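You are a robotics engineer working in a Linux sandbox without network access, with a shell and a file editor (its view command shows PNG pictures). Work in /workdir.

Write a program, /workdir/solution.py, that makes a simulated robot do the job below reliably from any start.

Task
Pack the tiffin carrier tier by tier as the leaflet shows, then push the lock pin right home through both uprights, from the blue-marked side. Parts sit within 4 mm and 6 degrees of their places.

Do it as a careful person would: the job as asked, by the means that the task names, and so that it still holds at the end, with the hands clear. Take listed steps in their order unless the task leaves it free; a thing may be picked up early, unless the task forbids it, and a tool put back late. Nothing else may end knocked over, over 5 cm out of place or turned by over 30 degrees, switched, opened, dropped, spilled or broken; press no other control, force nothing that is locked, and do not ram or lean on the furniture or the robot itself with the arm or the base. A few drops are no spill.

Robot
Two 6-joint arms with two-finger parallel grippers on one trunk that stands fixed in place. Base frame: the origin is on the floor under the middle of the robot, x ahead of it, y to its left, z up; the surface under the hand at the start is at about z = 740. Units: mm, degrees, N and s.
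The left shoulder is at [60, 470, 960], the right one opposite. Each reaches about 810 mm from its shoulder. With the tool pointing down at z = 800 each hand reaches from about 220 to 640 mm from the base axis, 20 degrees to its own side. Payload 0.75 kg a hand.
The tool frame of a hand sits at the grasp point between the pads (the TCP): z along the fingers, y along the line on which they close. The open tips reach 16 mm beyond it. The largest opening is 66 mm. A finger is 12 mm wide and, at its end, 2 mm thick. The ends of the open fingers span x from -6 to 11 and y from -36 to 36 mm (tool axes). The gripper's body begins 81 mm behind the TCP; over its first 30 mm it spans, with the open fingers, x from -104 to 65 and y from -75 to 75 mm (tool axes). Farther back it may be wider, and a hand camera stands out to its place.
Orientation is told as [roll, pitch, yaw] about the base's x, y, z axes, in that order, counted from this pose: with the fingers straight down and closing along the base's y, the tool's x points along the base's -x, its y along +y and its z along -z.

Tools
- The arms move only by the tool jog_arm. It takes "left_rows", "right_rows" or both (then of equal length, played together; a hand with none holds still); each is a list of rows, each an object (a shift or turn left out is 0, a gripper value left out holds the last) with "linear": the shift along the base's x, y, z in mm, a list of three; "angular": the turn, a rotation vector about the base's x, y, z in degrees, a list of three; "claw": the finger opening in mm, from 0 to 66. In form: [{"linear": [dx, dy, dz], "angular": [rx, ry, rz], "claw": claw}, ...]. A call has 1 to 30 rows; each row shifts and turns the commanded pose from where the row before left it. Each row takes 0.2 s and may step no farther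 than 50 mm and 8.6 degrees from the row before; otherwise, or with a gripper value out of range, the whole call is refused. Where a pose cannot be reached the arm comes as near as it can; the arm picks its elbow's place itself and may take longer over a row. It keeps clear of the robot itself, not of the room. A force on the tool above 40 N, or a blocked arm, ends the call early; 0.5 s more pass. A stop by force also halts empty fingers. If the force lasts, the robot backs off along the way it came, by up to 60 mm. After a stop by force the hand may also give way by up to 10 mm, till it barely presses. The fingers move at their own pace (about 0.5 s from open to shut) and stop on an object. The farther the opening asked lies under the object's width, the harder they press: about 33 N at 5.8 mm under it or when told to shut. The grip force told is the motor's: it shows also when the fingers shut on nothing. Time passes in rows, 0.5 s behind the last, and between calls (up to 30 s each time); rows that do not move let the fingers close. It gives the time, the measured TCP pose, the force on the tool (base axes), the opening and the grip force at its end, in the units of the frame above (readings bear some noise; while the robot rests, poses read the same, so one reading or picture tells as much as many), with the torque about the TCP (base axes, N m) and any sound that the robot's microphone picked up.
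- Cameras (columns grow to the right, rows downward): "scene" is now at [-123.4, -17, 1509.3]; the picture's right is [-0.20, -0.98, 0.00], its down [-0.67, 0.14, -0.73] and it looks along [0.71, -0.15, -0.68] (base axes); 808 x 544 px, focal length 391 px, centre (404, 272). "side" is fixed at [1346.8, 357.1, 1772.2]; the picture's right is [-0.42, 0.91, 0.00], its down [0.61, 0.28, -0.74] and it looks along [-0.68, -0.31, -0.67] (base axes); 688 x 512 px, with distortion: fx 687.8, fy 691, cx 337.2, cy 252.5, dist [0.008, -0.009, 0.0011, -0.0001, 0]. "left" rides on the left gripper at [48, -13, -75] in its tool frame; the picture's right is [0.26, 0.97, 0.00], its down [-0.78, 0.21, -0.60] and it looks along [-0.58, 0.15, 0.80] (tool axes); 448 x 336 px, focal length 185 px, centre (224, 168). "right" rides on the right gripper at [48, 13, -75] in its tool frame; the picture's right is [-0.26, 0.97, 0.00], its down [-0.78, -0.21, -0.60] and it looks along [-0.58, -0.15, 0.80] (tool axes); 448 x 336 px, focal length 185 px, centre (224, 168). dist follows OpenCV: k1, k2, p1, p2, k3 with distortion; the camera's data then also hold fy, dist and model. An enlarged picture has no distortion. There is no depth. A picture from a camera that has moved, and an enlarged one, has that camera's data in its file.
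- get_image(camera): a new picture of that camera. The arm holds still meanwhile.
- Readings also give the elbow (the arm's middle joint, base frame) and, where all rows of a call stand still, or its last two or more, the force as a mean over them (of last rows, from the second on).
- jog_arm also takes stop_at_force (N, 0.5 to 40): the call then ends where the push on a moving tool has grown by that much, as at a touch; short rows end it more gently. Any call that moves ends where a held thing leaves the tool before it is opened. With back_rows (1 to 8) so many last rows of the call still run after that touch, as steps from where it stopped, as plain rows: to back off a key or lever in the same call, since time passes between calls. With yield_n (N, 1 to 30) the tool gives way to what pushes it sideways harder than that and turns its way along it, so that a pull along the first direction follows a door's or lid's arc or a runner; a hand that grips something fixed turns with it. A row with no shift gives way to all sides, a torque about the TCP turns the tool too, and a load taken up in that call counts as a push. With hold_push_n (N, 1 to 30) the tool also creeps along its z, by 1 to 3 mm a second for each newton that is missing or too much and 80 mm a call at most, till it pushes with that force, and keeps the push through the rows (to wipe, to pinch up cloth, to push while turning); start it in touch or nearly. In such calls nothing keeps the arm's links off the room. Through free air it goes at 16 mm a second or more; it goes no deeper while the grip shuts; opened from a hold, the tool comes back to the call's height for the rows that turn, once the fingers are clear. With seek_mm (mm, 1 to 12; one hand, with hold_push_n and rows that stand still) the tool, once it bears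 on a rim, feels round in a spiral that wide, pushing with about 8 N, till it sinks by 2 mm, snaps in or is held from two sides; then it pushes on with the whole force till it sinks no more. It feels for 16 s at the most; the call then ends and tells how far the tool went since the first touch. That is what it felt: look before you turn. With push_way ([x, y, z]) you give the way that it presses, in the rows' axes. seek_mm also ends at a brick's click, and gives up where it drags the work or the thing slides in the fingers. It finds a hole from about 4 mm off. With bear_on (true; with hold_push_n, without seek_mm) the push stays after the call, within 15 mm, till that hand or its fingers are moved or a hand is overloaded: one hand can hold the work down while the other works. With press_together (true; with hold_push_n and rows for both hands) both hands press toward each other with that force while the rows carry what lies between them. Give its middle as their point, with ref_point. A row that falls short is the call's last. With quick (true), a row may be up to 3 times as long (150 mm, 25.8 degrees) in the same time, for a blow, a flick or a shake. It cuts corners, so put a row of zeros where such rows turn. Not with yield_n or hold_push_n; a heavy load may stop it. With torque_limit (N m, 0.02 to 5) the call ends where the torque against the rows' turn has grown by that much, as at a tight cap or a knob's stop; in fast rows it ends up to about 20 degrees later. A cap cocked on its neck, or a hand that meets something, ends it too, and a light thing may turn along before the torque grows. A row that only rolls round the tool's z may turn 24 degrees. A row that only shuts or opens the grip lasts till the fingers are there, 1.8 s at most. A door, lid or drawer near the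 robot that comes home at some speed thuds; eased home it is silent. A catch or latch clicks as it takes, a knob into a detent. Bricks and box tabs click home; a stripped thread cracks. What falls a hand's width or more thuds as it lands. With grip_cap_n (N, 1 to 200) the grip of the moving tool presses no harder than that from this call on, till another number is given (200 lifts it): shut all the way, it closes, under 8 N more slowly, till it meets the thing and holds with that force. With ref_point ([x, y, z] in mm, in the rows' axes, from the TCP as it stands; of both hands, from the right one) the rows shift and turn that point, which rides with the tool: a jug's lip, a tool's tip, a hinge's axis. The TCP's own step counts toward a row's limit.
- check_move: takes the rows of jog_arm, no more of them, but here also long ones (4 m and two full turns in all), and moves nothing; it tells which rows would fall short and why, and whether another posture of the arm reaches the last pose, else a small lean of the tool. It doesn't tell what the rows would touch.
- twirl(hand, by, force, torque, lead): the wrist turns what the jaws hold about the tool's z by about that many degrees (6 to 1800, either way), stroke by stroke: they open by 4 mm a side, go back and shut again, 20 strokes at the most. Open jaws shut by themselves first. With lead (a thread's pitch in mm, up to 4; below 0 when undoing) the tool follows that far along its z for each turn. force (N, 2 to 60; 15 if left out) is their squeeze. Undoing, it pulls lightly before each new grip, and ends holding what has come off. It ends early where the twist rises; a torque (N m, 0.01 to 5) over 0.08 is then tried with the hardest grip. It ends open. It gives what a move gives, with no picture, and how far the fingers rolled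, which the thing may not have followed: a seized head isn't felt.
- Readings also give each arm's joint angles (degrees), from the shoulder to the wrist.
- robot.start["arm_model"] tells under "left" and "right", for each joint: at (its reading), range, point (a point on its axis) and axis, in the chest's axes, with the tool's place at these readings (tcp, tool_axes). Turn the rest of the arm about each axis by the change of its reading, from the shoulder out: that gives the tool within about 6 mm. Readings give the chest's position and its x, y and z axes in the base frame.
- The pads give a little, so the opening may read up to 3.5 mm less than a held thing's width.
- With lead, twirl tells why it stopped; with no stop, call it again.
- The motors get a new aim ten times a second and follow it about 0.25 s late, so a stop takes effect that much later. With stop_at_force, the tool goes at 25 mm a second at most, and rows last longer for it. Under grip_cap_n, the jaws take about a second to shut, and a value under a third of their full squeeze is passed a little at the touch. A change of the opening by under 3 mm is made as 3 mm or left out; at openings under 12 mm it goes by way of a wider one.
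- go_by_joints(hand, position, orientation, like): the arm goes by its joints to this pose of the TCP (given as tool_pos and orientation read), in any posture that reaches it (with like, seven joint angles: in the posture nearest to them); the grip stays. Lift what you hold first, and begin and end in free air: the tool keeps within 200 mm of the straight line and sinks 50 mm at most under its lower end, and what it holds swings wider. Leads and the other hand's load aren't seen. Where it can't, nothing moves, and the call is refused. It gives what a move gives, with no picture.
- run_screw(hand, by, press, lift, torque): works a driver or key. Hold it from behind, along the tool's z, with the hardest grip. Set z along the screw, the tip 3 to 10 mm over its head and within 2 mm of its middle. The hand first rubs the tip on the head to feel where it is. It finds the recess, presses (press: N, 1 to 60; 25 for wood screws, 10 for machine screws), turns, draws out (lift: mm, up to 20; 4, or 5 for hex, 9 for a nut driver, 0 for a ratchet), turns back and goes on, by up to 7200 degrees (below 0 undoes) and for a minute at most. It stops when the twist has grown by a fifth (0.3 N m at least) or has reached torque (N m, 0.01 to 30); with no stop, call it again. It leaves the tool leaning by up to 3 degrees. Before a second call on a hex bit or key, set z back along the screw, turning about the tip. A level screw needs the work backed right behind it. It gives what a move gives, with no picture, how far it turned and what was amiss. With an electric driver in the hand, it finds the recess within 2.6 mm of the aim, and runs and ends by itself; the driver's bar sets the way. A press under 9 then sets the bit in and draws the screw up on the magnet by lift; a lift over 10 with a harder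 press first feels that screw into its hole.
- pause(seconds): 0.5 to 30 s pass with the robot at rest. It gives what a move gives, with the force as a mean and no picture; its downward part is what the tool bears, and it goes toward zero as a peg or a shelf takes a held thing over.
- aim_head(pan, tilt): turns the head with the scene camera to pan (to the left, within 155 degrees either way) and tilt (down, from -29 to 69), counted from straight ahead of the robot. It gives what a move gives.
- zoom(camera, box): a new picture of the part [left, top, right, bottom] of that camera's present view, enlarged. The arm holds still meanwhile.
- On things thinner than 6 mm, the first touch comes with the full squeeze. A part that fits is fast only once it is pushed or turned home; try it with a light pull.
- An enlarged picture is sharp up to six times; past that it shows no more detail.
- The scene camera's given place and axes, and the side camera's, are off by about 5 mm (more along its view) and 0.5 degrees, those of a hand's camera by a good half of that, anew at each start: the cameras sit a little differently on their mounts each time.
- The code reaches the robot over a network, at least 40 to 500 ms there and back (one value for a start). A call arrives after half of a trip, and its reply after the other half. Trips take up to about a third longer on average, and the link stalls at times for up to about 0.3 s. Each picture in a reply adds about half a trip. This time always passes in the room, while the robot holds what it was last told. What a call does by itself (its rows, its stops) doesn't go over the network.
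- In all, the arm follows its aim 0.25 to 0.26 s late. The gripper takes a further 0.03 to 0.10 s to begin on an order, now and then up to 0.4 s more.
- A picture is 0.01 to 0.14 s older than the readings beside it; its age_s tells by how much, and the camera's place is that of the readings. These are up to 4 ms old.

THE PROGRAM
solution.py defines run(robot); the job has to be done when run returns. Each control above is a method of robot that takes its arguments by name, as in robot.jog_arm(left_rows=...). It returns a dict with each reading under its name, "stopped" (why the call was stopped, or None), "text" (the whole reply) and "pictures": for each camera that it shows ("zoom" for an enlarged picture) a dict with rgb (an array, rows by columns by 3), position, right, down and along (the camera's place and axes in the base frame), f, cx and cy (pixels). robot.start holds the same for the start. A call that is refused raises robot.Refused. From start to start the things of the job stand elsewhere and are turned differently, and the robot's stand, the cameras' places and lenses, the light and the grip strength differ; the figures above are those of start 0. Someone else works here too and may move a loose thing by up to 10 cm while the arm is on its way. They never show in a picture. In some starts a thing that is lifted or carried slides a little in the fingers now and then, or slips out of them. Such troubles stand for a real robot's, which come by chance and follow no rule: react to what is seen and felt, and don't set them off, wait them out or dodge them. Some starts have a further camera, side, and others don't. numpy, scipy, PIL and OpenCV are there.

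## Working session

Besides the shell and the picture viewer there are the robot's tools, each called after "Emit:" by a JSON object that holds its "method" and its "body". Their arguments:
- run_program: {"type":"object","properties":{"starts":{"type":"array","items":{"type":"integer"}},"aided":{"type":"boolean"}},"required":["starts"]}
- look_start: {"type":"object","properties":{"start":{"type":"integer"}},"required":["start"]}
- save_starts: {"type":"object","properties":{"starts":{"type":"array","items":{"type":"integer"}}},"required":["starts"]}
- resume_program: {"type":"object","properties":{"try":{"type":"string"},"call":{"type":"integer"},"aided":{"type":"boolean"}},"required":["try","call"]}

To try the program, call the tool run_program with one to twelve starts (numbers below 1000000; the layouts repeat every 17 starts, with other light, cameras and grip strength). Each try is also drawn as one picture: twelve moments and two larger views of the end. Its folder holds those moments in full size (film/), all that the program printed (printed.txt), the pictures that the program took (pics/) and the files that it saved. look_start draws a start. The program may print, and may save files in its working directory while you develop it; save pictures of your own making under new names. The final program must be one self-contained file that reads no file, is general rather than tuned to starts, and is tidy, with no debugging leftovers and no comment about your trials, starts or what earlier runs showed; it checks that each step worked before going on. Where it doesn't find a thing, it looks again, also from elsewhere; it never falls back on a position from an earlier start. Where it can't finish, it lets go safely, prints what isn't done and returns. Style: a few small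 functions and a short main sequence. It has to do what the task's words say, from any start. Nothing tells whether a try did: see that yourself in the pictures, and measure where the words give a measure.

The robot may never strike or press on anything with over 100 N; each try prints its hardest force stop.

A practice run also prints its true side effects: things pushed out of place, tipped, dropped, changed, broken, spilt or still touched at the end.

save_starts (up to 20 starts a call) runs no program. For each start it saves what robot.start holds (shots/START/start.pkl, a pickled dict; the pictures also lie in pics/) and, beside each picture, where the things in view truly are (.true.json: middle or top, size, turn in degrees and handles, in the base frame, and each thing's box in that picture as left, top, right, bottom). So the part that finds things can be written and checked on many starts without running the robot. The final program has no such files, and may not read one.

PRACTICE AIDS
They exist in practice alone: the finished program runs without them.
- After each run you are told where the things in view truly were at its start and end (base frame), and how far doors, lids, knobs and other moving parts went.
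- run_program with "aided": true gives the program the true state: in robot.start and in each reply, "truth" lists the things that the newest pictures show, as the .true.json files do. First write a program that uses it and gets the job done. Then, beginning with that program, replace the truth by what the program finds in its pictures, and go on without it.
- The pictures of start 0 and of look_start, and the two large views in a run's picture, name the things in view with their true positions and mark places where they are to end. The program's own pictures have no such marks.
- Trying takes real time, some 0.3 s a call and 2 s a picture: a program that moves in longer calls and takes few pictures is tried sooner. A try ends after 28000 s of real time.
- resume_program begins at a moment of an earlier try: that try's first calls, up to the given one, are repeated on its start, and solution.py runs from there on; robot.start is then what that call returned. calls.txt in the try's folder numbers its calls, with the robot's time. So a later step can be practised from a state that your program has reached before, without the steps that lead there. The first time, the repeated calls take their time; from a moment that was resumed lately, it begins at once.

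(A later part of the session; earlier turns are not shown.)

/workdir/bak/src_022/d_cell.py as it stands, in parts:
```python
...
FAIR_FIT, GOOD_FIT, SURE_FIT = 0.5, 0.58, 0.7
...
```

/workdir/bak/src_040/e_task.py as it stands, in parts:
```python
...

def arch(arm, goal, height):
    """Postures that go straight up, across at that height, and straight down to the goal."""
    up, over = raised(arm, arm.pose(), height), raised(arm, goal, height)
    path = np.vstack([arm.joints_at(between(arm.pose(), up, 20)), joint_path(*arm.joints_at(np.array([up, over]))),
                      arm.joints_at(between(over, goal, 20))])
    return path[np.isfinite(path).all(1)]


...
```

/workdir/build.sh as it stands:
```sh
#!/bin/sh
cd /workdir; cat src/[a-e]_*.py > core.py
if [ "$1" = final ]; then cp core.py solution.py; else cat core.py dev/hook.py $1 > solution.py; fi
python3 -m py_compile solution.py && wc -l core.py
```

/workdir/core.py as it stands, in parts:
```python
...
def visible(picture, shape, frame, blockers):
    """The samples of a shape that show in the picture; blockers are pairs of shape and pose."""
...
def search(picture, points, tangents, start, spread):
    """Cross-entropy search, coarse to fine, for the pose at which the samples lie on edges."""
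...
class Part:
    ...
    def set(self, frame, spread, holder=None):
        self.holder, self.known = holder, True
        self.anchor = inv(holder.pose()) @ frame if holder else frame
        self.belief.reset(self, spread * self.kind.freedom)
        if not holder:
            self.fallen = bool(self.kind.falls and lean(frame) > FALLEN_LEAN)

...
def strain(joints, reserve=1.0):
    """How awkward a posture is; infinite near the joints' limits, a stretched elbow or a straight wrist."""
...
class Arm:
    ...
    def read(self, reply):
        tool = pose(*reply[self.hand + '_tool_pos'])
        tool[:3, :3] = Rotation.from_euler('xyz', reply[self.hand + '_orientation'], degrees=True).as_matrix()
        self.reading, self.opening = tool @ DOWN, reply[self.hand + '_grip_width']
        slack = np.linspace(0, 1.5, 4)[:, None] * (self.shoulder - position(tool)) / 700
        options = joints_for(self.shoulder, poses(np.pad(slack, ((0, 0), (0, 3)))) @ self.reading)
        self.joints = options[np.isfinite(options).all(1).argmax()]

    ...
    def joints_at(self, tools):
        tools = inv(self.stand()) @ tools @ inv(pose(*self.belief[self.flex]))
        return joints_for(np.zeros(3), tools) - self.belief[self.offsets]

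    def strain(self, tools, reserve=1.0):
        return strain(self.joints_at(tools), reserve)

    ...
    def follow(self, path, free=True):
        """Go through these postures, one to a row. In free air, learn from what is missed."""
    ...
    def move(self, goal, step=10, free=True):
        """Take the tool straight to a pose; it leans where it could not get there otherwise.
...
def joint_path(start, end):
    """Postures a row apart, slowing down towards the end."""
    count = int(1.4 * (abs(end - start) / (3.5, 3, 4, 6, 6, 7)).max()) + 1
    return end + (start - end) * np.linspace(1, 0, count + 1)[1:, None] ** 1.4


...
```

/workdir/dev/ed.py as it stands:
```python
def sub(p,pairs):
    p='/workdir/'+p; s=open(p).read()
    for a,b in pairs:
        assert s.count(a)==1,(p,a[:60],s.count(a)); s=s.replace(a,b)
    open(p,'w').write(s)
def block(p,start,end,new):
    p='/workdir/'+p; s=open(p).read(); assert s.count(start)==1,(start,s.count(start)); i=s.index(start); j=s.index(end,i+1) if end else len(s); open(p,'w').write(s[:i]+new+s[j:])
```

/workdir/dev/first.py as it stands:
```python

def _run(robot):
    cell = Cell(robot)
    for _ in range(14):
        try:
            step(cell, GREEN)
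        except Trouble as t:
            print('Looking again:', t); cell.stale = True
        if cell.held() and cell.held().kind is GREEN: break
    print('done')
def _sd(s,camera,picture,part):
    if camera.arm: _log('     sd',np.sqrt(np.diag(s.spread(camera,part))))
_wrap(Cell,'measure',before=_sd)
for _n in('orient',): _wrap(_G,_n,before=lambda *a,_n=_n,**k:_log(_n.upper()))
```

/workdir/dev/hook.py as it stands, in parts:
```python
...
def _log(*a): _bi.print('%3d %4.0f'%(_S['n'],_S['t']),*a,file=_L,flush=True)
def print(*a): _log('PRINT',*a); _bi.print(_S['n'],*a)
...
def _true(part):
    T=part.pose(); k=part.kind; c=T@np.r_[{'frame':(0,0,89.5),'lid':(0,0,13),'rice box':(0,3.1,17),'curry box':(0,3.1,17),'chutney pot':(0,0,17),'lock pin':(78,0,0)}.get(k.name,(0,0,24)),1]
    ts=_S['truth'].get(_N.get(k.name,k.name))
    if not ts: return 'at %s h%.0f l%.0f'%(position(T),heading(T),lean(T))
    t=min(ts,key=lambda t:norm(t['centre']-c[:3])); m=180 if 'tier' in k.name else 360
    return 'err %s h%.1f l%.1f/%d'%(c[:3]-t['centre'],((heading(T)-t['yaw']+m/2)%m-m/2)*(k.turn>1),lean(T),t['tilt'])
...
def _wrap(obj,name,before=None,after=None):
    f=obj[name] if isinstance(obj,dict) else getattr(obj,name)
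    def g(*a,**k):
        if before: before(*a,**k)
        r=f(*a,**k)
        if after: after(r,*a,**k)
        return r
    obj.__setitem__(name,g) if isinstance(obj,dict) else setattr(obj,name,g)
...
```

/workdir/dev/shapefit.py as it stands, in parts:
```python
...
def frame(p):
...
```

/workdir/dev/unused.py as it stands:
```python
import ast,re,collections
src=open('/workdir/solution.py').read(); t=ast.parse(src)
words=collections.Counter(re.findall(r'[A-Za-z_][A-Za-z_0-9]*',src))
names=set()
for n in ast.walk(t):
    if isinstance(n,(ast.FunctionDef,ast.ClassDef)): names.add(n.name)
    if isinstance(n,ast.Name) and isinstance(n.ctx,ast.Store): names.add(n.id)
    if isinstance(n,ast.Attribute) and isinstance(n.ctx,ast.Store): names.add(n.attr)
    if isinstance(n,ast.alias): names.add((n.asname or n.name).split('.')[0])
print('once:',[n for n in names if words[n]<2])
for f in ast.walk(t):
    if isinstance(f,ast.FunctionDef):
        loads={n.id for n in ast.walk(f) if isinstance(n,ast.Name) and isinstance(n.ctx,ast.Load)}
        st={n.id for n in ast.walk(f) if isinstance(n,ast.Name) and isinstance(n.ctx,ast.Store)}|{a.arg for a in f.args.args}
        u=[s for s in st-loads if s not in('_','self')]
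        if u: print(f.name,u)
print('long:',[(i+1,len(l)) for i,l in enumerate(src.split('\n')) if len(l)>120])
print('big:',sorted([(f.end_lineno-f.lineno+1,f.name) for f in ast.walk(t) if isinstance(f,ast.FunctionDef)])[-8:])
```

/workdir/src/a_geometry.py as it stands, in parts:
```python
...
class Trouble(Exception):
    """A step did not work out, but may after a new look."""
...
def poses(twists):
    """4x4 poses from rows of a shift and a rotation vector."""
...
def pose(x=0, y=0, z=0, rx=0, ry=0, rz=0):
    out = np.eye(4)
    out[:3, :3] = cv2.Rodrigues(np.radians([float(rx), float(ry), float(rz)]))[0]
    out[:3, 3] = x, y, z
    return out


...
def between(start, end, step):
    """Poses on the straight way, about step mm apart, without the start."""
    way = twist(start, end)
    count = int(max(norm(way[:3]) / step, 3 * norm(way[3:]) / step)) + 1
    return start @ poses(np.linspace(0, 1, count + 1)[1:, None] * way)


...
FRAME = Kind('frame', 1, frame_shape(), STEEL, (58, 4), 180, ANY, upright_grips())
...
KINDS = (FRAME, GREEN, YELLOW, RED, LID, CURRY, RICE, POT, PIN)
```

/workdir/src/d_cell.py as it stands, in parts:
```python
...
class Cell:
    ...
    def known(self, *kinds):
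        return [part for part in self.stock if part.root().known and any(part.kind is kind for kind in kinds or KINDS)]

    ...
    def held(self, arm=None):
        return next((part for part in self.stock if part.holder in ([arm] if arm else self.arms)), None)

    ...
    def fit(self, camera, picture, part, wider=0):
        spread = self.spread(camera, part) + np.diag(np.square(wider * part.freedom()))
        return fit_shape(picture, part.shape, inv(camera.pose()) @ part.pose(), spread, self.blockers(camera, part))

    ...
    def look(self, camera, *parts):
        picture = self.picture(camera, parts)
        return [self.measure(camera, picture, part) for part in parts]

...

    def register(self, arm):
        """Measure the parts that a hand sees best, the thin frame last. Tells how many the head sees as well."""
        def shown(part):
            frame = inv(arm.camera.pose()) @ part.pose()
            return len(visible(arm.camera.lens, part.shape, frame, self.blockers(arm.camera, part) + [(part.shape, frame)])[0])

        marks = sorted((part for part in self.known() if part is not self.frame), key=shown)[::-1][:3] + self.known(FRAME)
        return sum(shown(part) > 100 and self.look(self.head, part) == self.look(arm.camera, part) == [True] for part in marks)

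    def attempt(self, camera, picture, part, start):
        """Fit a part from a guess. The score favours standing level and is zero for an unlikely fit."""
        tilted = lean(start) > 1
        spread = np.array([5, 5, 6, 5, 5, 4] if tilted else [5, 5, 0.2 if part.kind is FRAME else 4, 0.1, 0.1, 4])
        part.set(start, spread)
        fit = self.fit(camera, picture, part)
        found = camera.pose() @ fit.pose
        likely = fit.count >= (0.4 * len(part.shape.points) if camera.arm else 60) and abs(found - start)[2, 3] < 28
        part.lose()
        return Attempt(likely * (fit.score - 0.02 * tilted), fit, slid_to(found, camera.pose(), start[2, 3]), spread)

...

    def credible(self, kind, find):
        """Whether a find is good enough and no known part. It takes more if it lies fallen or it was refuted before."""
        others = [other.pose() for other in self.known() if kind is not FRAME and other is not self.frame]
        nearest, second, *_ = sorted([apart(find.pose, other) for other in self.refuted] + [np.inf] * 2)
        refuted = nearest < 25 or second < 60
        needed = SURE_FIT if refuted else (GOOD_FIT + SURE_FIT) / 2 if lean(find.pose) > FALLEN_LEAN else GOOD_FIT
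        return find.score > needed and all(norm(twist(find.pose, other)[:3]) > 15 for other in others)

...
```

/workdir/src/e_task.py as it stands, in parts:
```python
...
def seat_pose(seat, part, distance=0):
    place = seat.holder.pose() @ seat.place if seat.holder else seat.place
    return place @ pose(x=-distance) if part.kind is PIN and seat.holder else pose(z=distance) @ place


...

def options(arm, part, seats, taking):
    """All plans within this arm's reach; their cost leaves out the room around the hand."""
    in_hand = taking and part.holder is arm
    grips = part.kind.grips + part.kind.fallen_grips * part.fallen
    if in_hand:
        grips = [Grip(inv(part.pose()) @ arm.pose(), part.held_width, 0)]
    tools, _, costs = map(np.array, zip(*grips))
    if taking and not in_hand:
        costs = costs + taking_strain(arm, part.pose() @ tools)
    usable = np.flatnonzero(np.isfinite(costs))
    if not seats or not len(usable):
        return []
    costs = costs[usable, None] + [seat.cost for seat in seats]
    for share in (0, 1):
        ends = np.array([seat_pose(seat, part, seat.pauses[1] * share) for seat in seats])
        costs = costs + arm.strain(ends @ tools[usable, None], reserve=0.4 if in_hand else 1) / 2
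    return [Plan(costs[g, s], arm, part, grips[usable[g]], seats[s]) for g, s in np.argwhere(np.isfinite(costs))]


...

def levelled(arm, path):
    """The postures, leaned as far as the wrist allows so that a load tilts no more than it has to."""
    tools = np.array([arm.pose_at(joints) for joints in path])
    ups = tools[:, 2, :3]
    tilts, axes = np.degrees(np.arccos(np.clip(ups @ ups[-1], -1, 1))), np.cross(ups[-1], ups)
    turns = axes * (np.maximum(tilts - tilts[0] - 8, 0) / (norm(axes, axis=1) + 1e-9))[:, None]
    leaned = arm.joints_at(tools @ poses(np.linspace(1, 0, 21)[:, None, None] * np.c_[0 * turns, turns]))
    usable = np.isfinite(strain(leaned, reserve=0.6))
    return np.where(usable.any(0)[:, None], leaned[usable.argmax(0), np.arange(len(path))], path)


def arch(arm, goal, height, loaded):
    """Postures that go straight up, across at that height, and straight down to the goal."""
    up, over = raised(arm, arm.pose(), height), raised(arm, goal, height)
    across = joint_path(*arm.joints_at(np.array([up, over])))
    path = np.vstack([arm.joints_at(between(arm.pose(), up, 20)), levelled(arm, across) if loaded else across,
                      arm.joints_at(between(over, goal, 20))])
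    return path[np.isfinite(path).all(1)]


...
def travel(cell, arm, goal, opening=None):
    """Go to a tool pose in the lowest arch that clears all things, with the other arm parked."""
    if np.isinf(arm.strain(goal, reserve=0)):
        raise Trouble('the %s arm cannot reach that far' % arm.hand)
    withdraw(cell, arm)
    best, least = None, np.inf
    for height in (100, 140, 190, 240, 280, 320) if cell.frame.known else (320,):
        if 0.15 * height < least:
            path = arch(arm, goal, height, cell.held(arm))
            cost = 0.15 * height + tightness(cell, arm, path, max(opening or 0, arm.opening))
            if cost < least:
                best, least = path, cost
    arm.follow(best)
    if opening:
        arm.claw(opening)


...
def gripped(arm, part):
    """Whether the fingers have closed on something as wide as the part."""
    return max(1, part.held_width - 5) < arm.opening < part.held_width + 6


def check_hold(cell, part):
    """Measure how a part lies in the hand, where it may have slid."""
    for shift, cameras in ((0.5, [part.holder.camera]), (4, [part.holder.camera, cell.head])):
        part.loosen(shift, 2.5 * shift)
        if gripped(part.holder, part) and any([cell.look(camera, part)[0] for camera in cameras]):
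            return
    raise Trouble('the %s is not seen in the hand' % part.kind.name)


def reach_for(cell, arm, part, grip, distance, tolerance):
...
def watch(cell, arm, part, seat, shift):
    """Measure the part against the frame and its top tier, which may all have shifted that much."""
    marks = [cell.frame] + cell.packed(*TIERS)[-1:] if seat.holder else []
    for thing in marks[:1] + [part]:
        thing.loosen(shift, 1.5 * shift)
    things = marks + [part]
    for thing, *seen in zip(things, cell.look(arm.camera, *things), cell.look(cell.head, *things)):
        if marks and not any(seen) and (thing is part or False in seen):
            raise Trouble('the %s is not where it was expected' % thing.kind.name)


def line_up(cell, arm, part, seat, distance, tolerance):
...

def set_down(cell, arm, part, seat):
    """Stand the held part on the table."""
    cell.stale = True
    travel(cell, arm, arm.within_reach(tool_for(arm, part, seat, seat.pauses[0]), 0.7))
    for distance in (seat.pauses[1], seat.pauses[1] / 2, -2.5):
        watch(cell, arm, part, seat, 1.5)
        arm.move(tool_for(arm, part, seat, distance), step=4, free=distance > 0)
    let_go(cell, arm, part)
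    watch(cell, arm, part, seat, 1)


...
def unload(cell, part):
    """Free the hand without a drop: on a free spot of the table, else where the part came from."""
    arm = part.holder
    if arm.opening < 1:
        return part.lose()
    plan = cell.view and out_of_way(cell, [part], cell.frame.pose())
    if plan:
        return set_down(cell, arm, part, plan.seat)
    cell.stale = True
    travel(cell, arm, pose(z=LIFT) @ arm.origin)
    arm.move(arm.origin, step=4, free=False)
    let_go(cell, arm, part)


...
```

```bash
cd /workdir && cat > /tmp/e6.py <<'EOF'
import sys,re; sys.path.insert(0,'dev')
from ed import sub
s=open('src/e_task.py').read()
a=s.index('def levelled('); b=s.index('def arch(')
open('src/e_task.py','w').write(s[:a]+s[b:])
sub('src/e_task.py',[
("def arch(arm, goal, height, loaded):","def arch(arm, goal, height):"),
("""    across = joint_path(*arm.joints_at(np.array([up, over])))
    path = np.vstack([arm.joints_at(between(arm.pose(), up, 20)), levelled(arm, across) if loaded else across,
""","""    path = np.vstack([arm.joints_at(between(arm.pose(), up, 20)), joint_path(*arm.joints_at(np.array([up, over]))),
"""),
("arch(arm, goal, height, cell.held(arm))","arch(arm, goal, height)"),
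("""def options(arm, part, seats, taking):""","""def swing(arm, starts, ends):
    \"\"\"About how far a load tilts on the way between these tool poses, as a leaning hand rolls round.\"\"\"
    roll = np.radians(arm.joints_at(ends)[..., 5] - arm.joints_at(starts)[..., 5])
    return np.degrees(np.arccos(np.clip(-starts[..., 2, 2], -1, 1))) * (1 - np.cos(roll / 2))


def options(arm, part, seats, taking):"""),
("""    costs = costs[usable, None] + [seat.cost for seat in seats]
    for share in (0, 1):
        ends = np.array([seat_pose(seat, part, seat.pauses[1] * share) for seat in seats])
        costs = costs + arm.strain(ends @ tools[usable, None], reserve=0.4 if in_hand else 1) / 2
""","""    costs, tools = costs[usable, None] + [seat.cost for seat in seats], tools[usable, None]
    for share in (0, 1):
        ends = np.array([seat_pose(seat, part, seat.pauses[1] * share) for seat in seats]) @ tools
        costs = costs + arm.strain(ends, reserve=0.4 if in_hand else 1) / 2
    if part.kind is FRAME:
        costs[swing(arm, part.pose() @ tools, ends) > (20 if in_hand else 18)] = np.inf
"""),
("""            return
    raise Trouble('the %s is not seen in the hand' % part.kind.name)
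""","""            return
    if not gripped(part.holder, part) or not cell.find_swung(part):
        raise Trouble('the %s is not seen in the hand' % part.kind.name)
"""),
("""    \"\"\"Measure the part against the frame and its top tier, which may all have shifted that much.\"\"\"""",
 """    \"\"\"Measure the part against the frame and its top tier, which may all have shifted that much; True if seen.\"\"\""""),
("""            raise Trouble('the %s is not where it was expected' % thing.kind.name)
""","""            raise Trouble('the %s is not where it was expected' % thing.kind.name)
    return any(seen)
"""),
("""def set_down(cell, arm, part, seat):
    \"\"\"Stand the held part on the table.\"\"\"""","""def set_down(cell, arm, part, seat, blind=False):
    \"\"\"Stand the held part on the table; if blind, whether or not it is seen on the way.\"\"\""""),
("""        watch(cell, arm, part, seat, 1.5)
        arm.move(""","""        if not watch(cell, arm, part, seat, 1.5) and not blind:
            raise Trouble('the %s has moved in the hand' % part.kind.name)
        arm.move("""),
("        return set_down(cell, arm, part, plan.seat)","        return set_down(cell, arm, part, plan.seat, blind=True)"),
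])
sub('src/d_cell.py',[
("""    def credible(self""","""    def find_swung(self, part):
        \"\"\"Try to find a held part that has swung far round between the pads.\"\"\"
        arm, was = part.holder, part.pose()
        starts = arm.pose() @ poses(np.arange(-60, 61, 8)[:, None] * np.eye(6)[4]) @ inv(arm.pose()) @ was
        part.set(was, np.repeat((3, 20), 3), arm)
        picture, fits = self.picture(self.head, [part]), []
        for start in starts:
            part.set(start, 3, arm)
            fits.append(self.fit(self.head, picture, part))
        best = max(fits, key=lambda fit: fit.score * (fit.count >= 60))
        found = best.count >= 60 and best.score > (GOOD_FIT + SURE_FIT) / 2
        part.set(self.head.pose() @ best.pose if found else was, 4, arm)
        return found and any([self.look(camera, part)[0] for camera in (self.head, arm.camera)])

    def credible(self"""),
])
EOF
python3 /tmp/e6.py; ./build.sh; cat > dev/cellplan.py <<'EOF'
import sys,glob; sys.path.insert(0,'/workdir'); sys.path.insert(0,'/workdir/dev')
EOF
cat dev/cellio.py; grep -h "left/[a-z ]* \(False\|None\)\|right/[a-z ]* \(False\|None\)" -c runs/040_start11[2-3]/log.txt
python3 - <<'EOF'
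import glob,re,collections
C=collections.Counter()
for f in glob.glob('/workdir/runs/0[34]*_start*/log.txt'):
    L=open(f).read().split('\n'); on=False; last=None
    for l in L:
        if 'SET_DOWN' in l: on=True; kind=l.split('SET_DOWN')[1]; last=None
        elif 'LET_GO' in l or 'PRINT' in l: on=False
        elif on:
            m=re.search(r'(left|right|scene)/[a-z ]+ (True|False|None)',l)
            if m and m[1]!='scene': last=m[2]
            elif m and last:
                C[kind,last,m[2]]+=1
                if 'True' not in (last,m[2]): print(f[14:-8],l[:150])
print(C)
EOF
```

```text
1817 core.py
import sys,pickle,json,glob; sys.path.insert(0,'/workdir')
from core import *
import core
np.set_printoptions(precision=1,suppress=True,linewidth=200)
class R:
    def get_image(s,camera): return s.start
def load(path):
    st=pickle.load(open(path,'rb'))
    r=R(); r.start=pickle.load(open('/workdir/shots/0/start.pkl','rb'))
    c=object.__new__(Cell); c.robot=r; c.belief=Belief(); c.arms=[Arm(h,r,c.belief) for h in('left','right')]
    for a,(j,o,b) in zip(c.arms,st['arms']):
        a.joints,a.opening=j,o
        for k,v in zip(a.keys(),b): c.belief[k][:]=v
    c.stock=[Part(k,c.belief) for k in KINDS for _ in range(k.count)]; c.frame=c.stock[0]; c.fences=st['fences']; c.stale=False
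    for p,(k,T,h,m) in zip(c.stock,st['stock']):
        p.moves=m
        if k: p.set(T,1,None if h is None else c.arms[h=='right'] if isinstance(h,str) else c.stock[h])
    rgb,f,cen,cam,out=st['view']
    c.view=TableView(Picture(dict(rgb=rgb,f=f,cx=cen[0],cy=cen[1])),cam,[])
    c.view.outlines={c.stock[i]:np.unpackbits(o)[:rgb.shape[0]*rgb.shape[1]].reshape(rgb.shape[:2]) for i,o in out.items()}
    return c
22
46
038_start109  91  165    scene/frame None sc 0.00 n 0 d [ 0.  0.  0.  0. -0.  0.] err [23.4 -7.2 17.8] h0.1 l1.0/17
038_start109 216  379    scene/curry box False sc 0.05 0.05 0.05 n 68 d [-0.   1.1  1.4 -2.9  0.2  9.7] err [ 24.9 150.   23.8] h-28.8 l0.1/45
038_start109 219  384    scene/curry box False sc 0.06 0.05 0.05 n 69 d [-0.2  2.4  1.2  0.5 -3.   5.2] err [ 28.5 149.9   5. ] h-28.9 l0.2/45
038_start109 222  388    scene/curry box False sc 0.05 0.05 0.05 n 67 d [ 2.   1.   0.8 -0.7 -2.3 10. ] err [ 29.2 150.2  -5.8] h-29.3 l0.4/45
041_start116 109  155    scene/frame False sc 0.24 0.22 0.20 n 461 d [ 4.  -9.8  8.1  0.5 -1.3 -5.8] err [ 42.9   9.3 -16.2] h1.1 l1.2/31
041_start116 112  159    scene/frame False sc 0.47 0.24 0.22 n 375 d [ -3.2 -73.3  11.  -22.3   0.1  -5.8] err [ 42.3   8.6 -15.1] h0.8 l0.1/31
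041_start116 115  162    scene/frame False sc 0.25 0.24 0.24 n 449 d [ 13.2 -17.6   6.6   0.9  -6.4 -14.4] err [ 42.2   8.2 -15. ] h0.8 l0.1/31
038_start103 131  216    scene/curry box False sc 0.43 0.41 0.37 n 93 d [-10.3  21.6   2.1  16.7  18.3   0.5] err [-195.3  338.    32.9] h-0.7 l0.4/0
038_start103 134  222    scene/curry box False sc 0.39 0.37 0.36 n 83 d [  4.4  17.2   9.9   8.8  -5.  -14.2] err [-191.9  337.3   12.4] h-0.4 l0.2/0
038_start103 137  227    scene/curry box False sc 0.39 0.35 0.33 n 105 d [ -4.3  -7.6  24.1 -55.2  -4.4  -3.5] err [-195.7  338.5    1.6] h0.4 l0.4/0
032_start82  42   91    scene/frame False sc 0.26 0.22 0.20 n 344 d [ -0.1 -45.4  -1.8 -11.9  -0.3  -5.8] err [ 30.8   6.8 -14.4] h0.0 l1.1/31
Counter({(' frame', 'True', 'True'): 119, (' rice box', 'True', 'True'): 99, (' chutney pot', 'True', 'True'): 76, (' chutney pot', 'True', 'None'): 14, (' curry box', 'True', 'True'): 12, (' curry box', 'False', 'False'): 6, (' frame', 'False', 'False'): 4, (' curry box', 'True', 'None'): 3, (' frame', 'False', 'None'): 1, (' frame', 'True', 'None'): 1, (' frame', 'False', 'True'): 1})
```

```bash
cd /workdir && cat dev/first.py > dev/first2.py && cat >> dev/first2.py <<'EOF'
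_sw=swing
def swing(arm,starts,ends): return _sw(arm,starts,ends)*(_S['cell'].frame.moves>0 or _S.get('hit',0))
_tr=travel
def travel(cell,arm,goal,opening=None):
    if cell.held(arm) is cell.frame and not _S.get('hit'):
        _S['hit']=1; return arm.follow(arch(arm,goal,100))
    _tr(cell,arm,goal,opening)
_wrap(Cell,'find_swung',before=lambda *a:_log('FIND_SWUNG'),after=lambda r,s,p:_log('FIND_SWUNG',r,_true(p)))
EOF
./build.sh dev/first2.py
```

```text
1817 core.py
```

Emit:
{"method": "run_program", "body": {"starts": [116,82], "aided": true}}

```text
start 116: the program ran to its end; ended at 207 s after 152 calls; force stops 0; side effects: tiffin tier0 is still touched; picture: runs/042_start116/film.png
truly, at the start (base frame, mm): tiffin frame middle [540.0, 52.0, 829.0], turned 91.0 degrees; green tier middle [399.0, 305.0, 773.0], turned 39.0 degrees; rice box middle [596.0, -146.0, 766.0], turned -90.0 degrees; rice box middle [597.0, -284.0, 766.0], turned -89.0 degrees; yellow tier middle [415.0, 450.0, 773.0], turned -51.0 degrees; chutney pot middle [328.0, 121.0, 757.0], turned -121.0 degrees; chutney pot middle [439.0, -180.0, 766.0], turned -89.0 degrees; chutney pot middle [439.0, -252.0, 766.0], turned -89.0 degrees; chutney pot middle [685.0, -284.0, 757.0], turned -174.0 degrees; red tier middle [560.0, 434.0, 773.0], turned 39.0 degrees; curry box middle [516.0, -147.0, 766.0], turned -89.0 degrees; curry box middle [392.0, -425.0, 757.0], turned -146.0 degrees; tiffin lid middle [544.0, 289.0, 762.0], turned -96.0 degrees; lock pin middle [375.0, -219.0, 761.0], turned 93.0 degrees; tier board middle [479.0, 370.0, 744.0], turned -96.0 degrees; pot board middle [487.0, -216.0, 750.0], turned -89.0 degrees
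truly, at the end (base frame, mm): tiffin frame middle [351.0, 4.0, 829.0], turned -75.0 degrees; green tier middle [399.0, 302.0, 798.0], turned 40.0 degrees; rice box middle [596.0, -146.0, 766.0], turned -90.0 degrees; rice box middle [597.0, -284.0, 766.0], turned -89.0 degrees; yellow tier middle [415.0, 450.0, 773.0], turned -51.0 degrees; chutney pot middle [328.0, 121.0, 757.0], turned -121.0 degrees; chutney pot middle [439.0, -180.0, 766.0], turned -89.0 degrees; chutney pot middle [439.0, -252.0, 766.0], turned -89.0 degrees; chutney pot middle [685.0, -284.0, 757.0], turned -174.0 degrees; red tier middle [560.0, 434.0, 773.0], turned 39.0 degrees; curry box middle [516.0, -147.0, 766.0], turned -89.0 degrees; curry box middle [392.0, -425.0, 757.0], turned -146.0 degrees; tiffin lid middle [544.0, 289.0, 762.0], turned -96.0 degrees; lock pin middle [375.0, -219.0, 761.0], turned 93.0 degrees; tier board middle [479.0, 370.0, 744.0], turned -96.0 degrees; tiffin leaflet middle [806.0, 72.0, 873.0], turned -97.0 degrees
152 done

start 82: the program ran to its end; ended at 306 s after 226 calls; force stops 0; side effects: tiffin tier0 is still touched; picture: runs/042_start82/film.png
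truly, at the start (base frame, mm): tiffin frame middle [540.0, 52.0, 829.0], turned 91.0 degrees; green tier middle [399.0, 305.0, 773.0], turned 39.0 degrees; rice box middle [596.0, -146.0, 766.0], turned -90.0 degrees; rice box middle [597.0, -284.0, 766.0], turned -89.0 degrees; yellow tier middle [415.0, 450.0, 773.0], turned -51.0 degrees; chutney pot middle [328.0, 121.0, 757.0], turned -121.0 degrees; chutney pot middle [439.0, -180.0, 766.0], turned -89.0 degrees; chutney pot middle [439.0, -252.0, 766.0], turned -89.0 degrees; chutney pot middle [685.0, -284.0, 757.0], turned -174.0 degrees; red tier middle [560.0, 435.0, 773.0], turned 39.0 degrees; curry box middle [516.0, -147.0, 766.0], turned -89.0 degrees; curry box middle [392.0, -425.0, 757.0], turned -146.0 degrees; tiffin lid middle [544.0, 289.0, 762.0], turned -96.0 degrees; lock pin middle [375.0, -219.0, 761.0], turned 93.0 degrees; tier board middle [479.0, 370.0, 744.0], turned -96.0 degrees; pot board middle [487.0, -216.0, 750.0], turned -89.0 degrees
truly, at the end (base frame, mm): tiffin frame middle [349.0, -18.0, 829.0], turned -105.0 degrees; green tier middle [399.0, 305.0, 796.0], turned 38.0 degrees; rice box middle [596.0, -146.0, 766.0], turned -90.0 degrees; rice box middle [597.0, -284.0, 766.0], turned -89.0 degrees; yellow tier middle [415.0, 450.0, 773.0], turned -51.0 degrees; chutney pot middle [328.0, 121.0, 757.0], turned -121.0 degrees; chutney pot middle [439.0, -180.0, 766.0], turned -89.0 degrees; chutney pot middle [439.0, -252.0, 766.0], turned -89.0 degrees; chutney pot middle [685.0, -284.0, 757.0], turned -174.0 degrees; red tier middle [560.0, 435.0, 773.0], turned 39.0 degrees; curry box middle [516.0, -147.0, 766.0], turned -89.0 degrees; curry box middle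 [392.0, -425.0, 757.0], turned -146.0 degrees; tiffin lid middle [544.0, 289.0, 762.0], turned -96.0 degrees; lock pin middle [375.0, -219.0, 761.0], turned 89.0 degrees; tier board middle [479.0, 370.0, 744.0], turned -96.0 degrees; tiffin leaflet middle [806.0, 72.0, 873.0], turned -97.0 degrees
113 Looking again: the frame has moved in the hand
226 done
```

```bash
cd /workdir && for s in 116 82; do echo == $s; awk '$1>=100' runs/042_start$s/log.txt | grep  "frame\|SWUNG\|PRINT\|LET_GO" | grep -v "choose" | cut -c1-170 | head -32; done
```

```text
== 116
100  130    left/frame True sc 0.63 n 154 d [-0.5 -0.1 -2.   0.2 -0.   0.3] err [ 5.9  0.7 -2.5] h-1.3 l0.9/0
104  136    left/frame True sc 0.73 n 71 d [-1.3  0.2 -0.4  0.1  0.5  0. ] err [ 5.6  1.2 -1.9] h-0.4 l0.4/1
104  136 PLAN ('4.2', 'frame', 'left', 'lean 45', 3, array([542.4,  51.7, 753.6]), array([358.,   6., 740.]), '-75', 'table 3.6') cpu 0
104  136 SET_DOWN frame
107  146    left/frame True sc 0.53 0.49 0.49 n 186 d [-13.9 -41.3  49.1 -21.7   7.    5. ] err [ 32.5   5.4 -14.5] h-0.2 l0.7/21
108  146    scene/frame True sc 0.70 0.24 0.22 n 397 d [ -3.8 -59.   18.5 -20.3   1.2   1.1] err [ 3.8  0.9 -2.1] h0.8 l19.7/21
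110  153    left/frame True sc 0.62 n 242 d [ 1.3 -0.6 -0.3 -1.6 -0.3 -1. ] err [ 6.1  1.9 -1.9] h0.7 l2.2/2
111  153    scene/frame True sc 0.79 n 417 d [-0.5 -0.8  1.   0.1  0.5 -0.2] err [ 5.9  1.6 -2. ] h0.5 l2.2/2
113  156    left/frame True sc 0.70 n 234 d [ 0.1 -0.2 -0.4 -0.2  0.2 -0.3] err [ 7.3  0.8 -1.7] h0.2 l0.6/1
114  156    scene/frame True sc 0.78 n 421 d [-0.6 -1.   1.   0.2 -0.1  0.1] err [ 6.9  1.1 -2.1] h0.3 l0.5/1
115  159 LET_GO frame
118  164    left/frame True sc 0.73 n 334 d [-1.5  2.5 -0.8  0.3  0.3  0.3] err [5.8 0.8 0.5] h0.1 l0.0/0
119  164    scene/frame True sc 0.77 n 422 d [-0.3 -0.2 -1.   0.1  0.  -0. ] err [5.3 0.9 0.5] h0.1 l0.0/0
123  176    scene/frame True sc 0.78 0.78 0.78 n 422 d [-0.1 -0.5 -0.9 -0.1  0.   0.1] err [5.2 0.9 0.5] h0.0 l0.0/0
152  207 PRINT done
== 82
102  131    left/frame True sc 0.66 n 141 d [-0.7 -1.2 -1.8 -0.3  0.1  0.4] err [-2.   1.7  0.5] h-0.4 l0.1/0
105  135    left/frame True sc 0.65 n 140 d [-0.9 -0.6 -1.7 -0.4  0.1  0.6] err [-1.9  1.5  0.5] h-0.1 l0.1/0
109  141    left/frame True sc 0.79 n 93 d [ 0.   0.3 -1.7  0.2  0.4  0.2] err [-2.3  2.4  0.8] h-0.1 l0.9/1
109  141 PLAN ('4.1', 'frame', 'left', 'lean 45', 3, array([534.3,  53. , 755.3]), array([358.,   6., 740.]), '-75', 'table 3.4') cpu 0
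109  141 SET_DOWN frame
112  151    left/frame False sc 0.27 0.27 0.26 n 112 d [-0.7 -8.6 -1.5 -2.5  4.4 -7.5] err [ 34.6   9.4 -15.5] h0.6 l1.0/32
113  151    scene/frame False sc 0.26 0.22 0.22 n 455 d [ 18.6  -9.    5.5   4.   -8.  -13.9] err [ 34.6   9.4 -15.5] h0.6 l1.0/32
113  151 PRINT Looking again: the frame has moved in the hand
114  151    left/frame False sc 0.27 0.23 0.22 n 145 d [ 11.2 -20.3   3.1  -5.4  -0.4  -1.9] err [ 34.6   9.4 -15.5] h0.6 l1.0/32
115  151    left/frame False sc 0.32 0.31 0.28 n 141 d [  9.2 -18.    5.8  -4.2  -0.7  -2.2] err [ 34.6   9.4 -15.5] h0.6 l1.0/32
116  151    scene/frame False sc 0.27 0.26 0.24 n 478 d [ 7.8 27.7 12.5 16.7 -2.6 -4.4] err [ 34.6   9.4 -15.5] h0.6 l1.0/32
116  151 FIND_SWUNG
118  151    scene/frame True sc 0.75 0.74 0.74 n 395 d [-2.6  8.4  2.5  4.5  0.8  0.2] err [-0.5  1.8 -1.4] h-0.2 l31.5/31
119  151    left/frame True sc 0.76 n 256 d [ 1.5  0.  -0.1  0.1 -0.3  0.2] err [-0.9  1.7 -1. ] h-0.0 l31.4/31
119  151 FIND_SWUNG True err [-0.9  1.7 -1. ] h-0.0 l31.4/31
140  172 PLAN ('62.9', 'frame', 'left', 'lean 14', 3, array([619. ,  51.1, 772.5]), array([430., 150., 740.]), '-135', 'table 62.5') cpu 0
140  172 SET_DOWN frame
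143  195    left/frame True sc 0.65 n 238 d [ 0.7  5.4 -7.6  2.4  3.2  0. ] err [-5.6 -1.8  5.5] h0.5 l3.8/2
144  195    scene/frame True sc 0.76 0.53 n 360 d [-0.3  0.9 -6.9  0.2 -2.9 -0.4] err [-7.5 -0.8  6.6] h0.0 l2.3/2
146  199    left/frame True sc 0.61 n 236 d [ 0.3  0.9 -2.8 -0.2  1.1 -0.3] err [-7.6 -2.6  5.6] h-0.3 l1.4/0
147  199    scene/frame True sc 0.79 n 359 d [-4.6  1.6 -6.4  0.1 -1.5  0.2] err [-7.4 -0.6  6.8] h-0.1 l0.4/0
149  202    left/frame True sc 0.67 n 243 d [ 0.9  0.3 -2.9  0.   0.3  0.1] err [-7.4 -1.3  6.5] h0.2 l0.5/0
150  202    scene/frame True sc 0.79 n 358 d [-4.9  2.5 -6.9 -0.  -0.6 -0.1] err [-7.1 -0.6  7. ] h0.1 l0.2/0
151  205 LET_GO frame
154  210    left/frame True sc 0.64 n 354 d [ 0.7 -2.3 -4.2  0.1  0.3  2.1] err [-10.2  -2.4   0.5] h2.2 l0.0/0
155  210    scene/frame True sc 0.78 0.40 n 389 d [-8.7  4.6 -0.6 -0.1  0.1 -2.1] err [-1.3  0.6  0.5] h0.1 l0.0/0
158  222    scene/frame True sc 0.77 0.77 0.77 n 400 d [ 0.7 -0.4  1.   0.   0.1 -0. ] err [-1.6  0.6  0.5] h0.1 l0.0/0
172  222 PLAN ('0.9', 'frame', 'left', 'lean 0', 3, array([436.5, 151.7, 740. ]), array([346., -18., 740.]), '-105', 'table 0.9') cpu 0
172  222 PICK frame
176  241    left/frame True sc 0.68 n 427 d [ 1.9 -0.8  1.4 -0.  -0.7 -0.3] err [-1.5  0.7  0.5] h-0.0 l0.0/0
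178  244    left/frame True sc 0.68 n 359 d [-0.4 -0.4  1.6  0.1  0.   0.1] err [-1.5  0.8  0.5] h0.0 l0.0/0
180  247    left/frame True sc 0.70 n 335 d [ 0.1 -0.3  1.2  0.2 -0.2 -0. ] err [-1.6  0.8  0.5] h0.0 l0.0/0
```

```bash
cd /workdir && cat > /tmp/e7.py <<'EOF'
import sys,re; sys.path.insert(0,'dev')
from ed import sub
s=open('src/d_cell.py').read()
a=s.index('    def register('); b=s.index('    def attempt(')
s=s[:a]+'''    def register(self, arm):
        """Measure the parts that a hand sees best, the thin frame last. Tells how many of them the head sees too."""
        def shown(part):
            frame = inv(arm.camera.pose()) @ part.pose()
            blockers = self.blockers(arm.camera, part) + [(part.shape, frame)]
            return len(visible(arm.camera.lens, part.shape, frame, blockers)[0])

        best = sorted(self.known(*KINDS[1:]), key=shown, reverse=True)[:3]
        return sum(self.look(self.head, part) == [True] and self.look(arm.camera, part) == [True]
                   for part in best + self.known(FRAME) if shown(part) > 100)

'''+s[b:]
open('src/d_cell.py','w').write(s)
EOF
python3 /tmp/e7.py; ./build.sh final && python3 dev/unused.py; cat >> dev/hook.py <<'EOF'
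_wrap(_G,'orient',before=lambda *a:_log('ORIENT'))
_wrap(Cell,'find_swung',after=lambda r,s,p:_log('PRINT find_swung',r,_true(p)))
EOF
./build.sh
```

```text
1819 core.py
once: ['__getitem__', 'run']
long: []
big: [(19, 'packing_plan'), (19, 'seats_for'), (19, 'tier_shape'), (20, 'find'), (20, 'step'), (21, 'frame_plan'), (21, 'pick'), (22, 'sweep')]
1819 core.py
```

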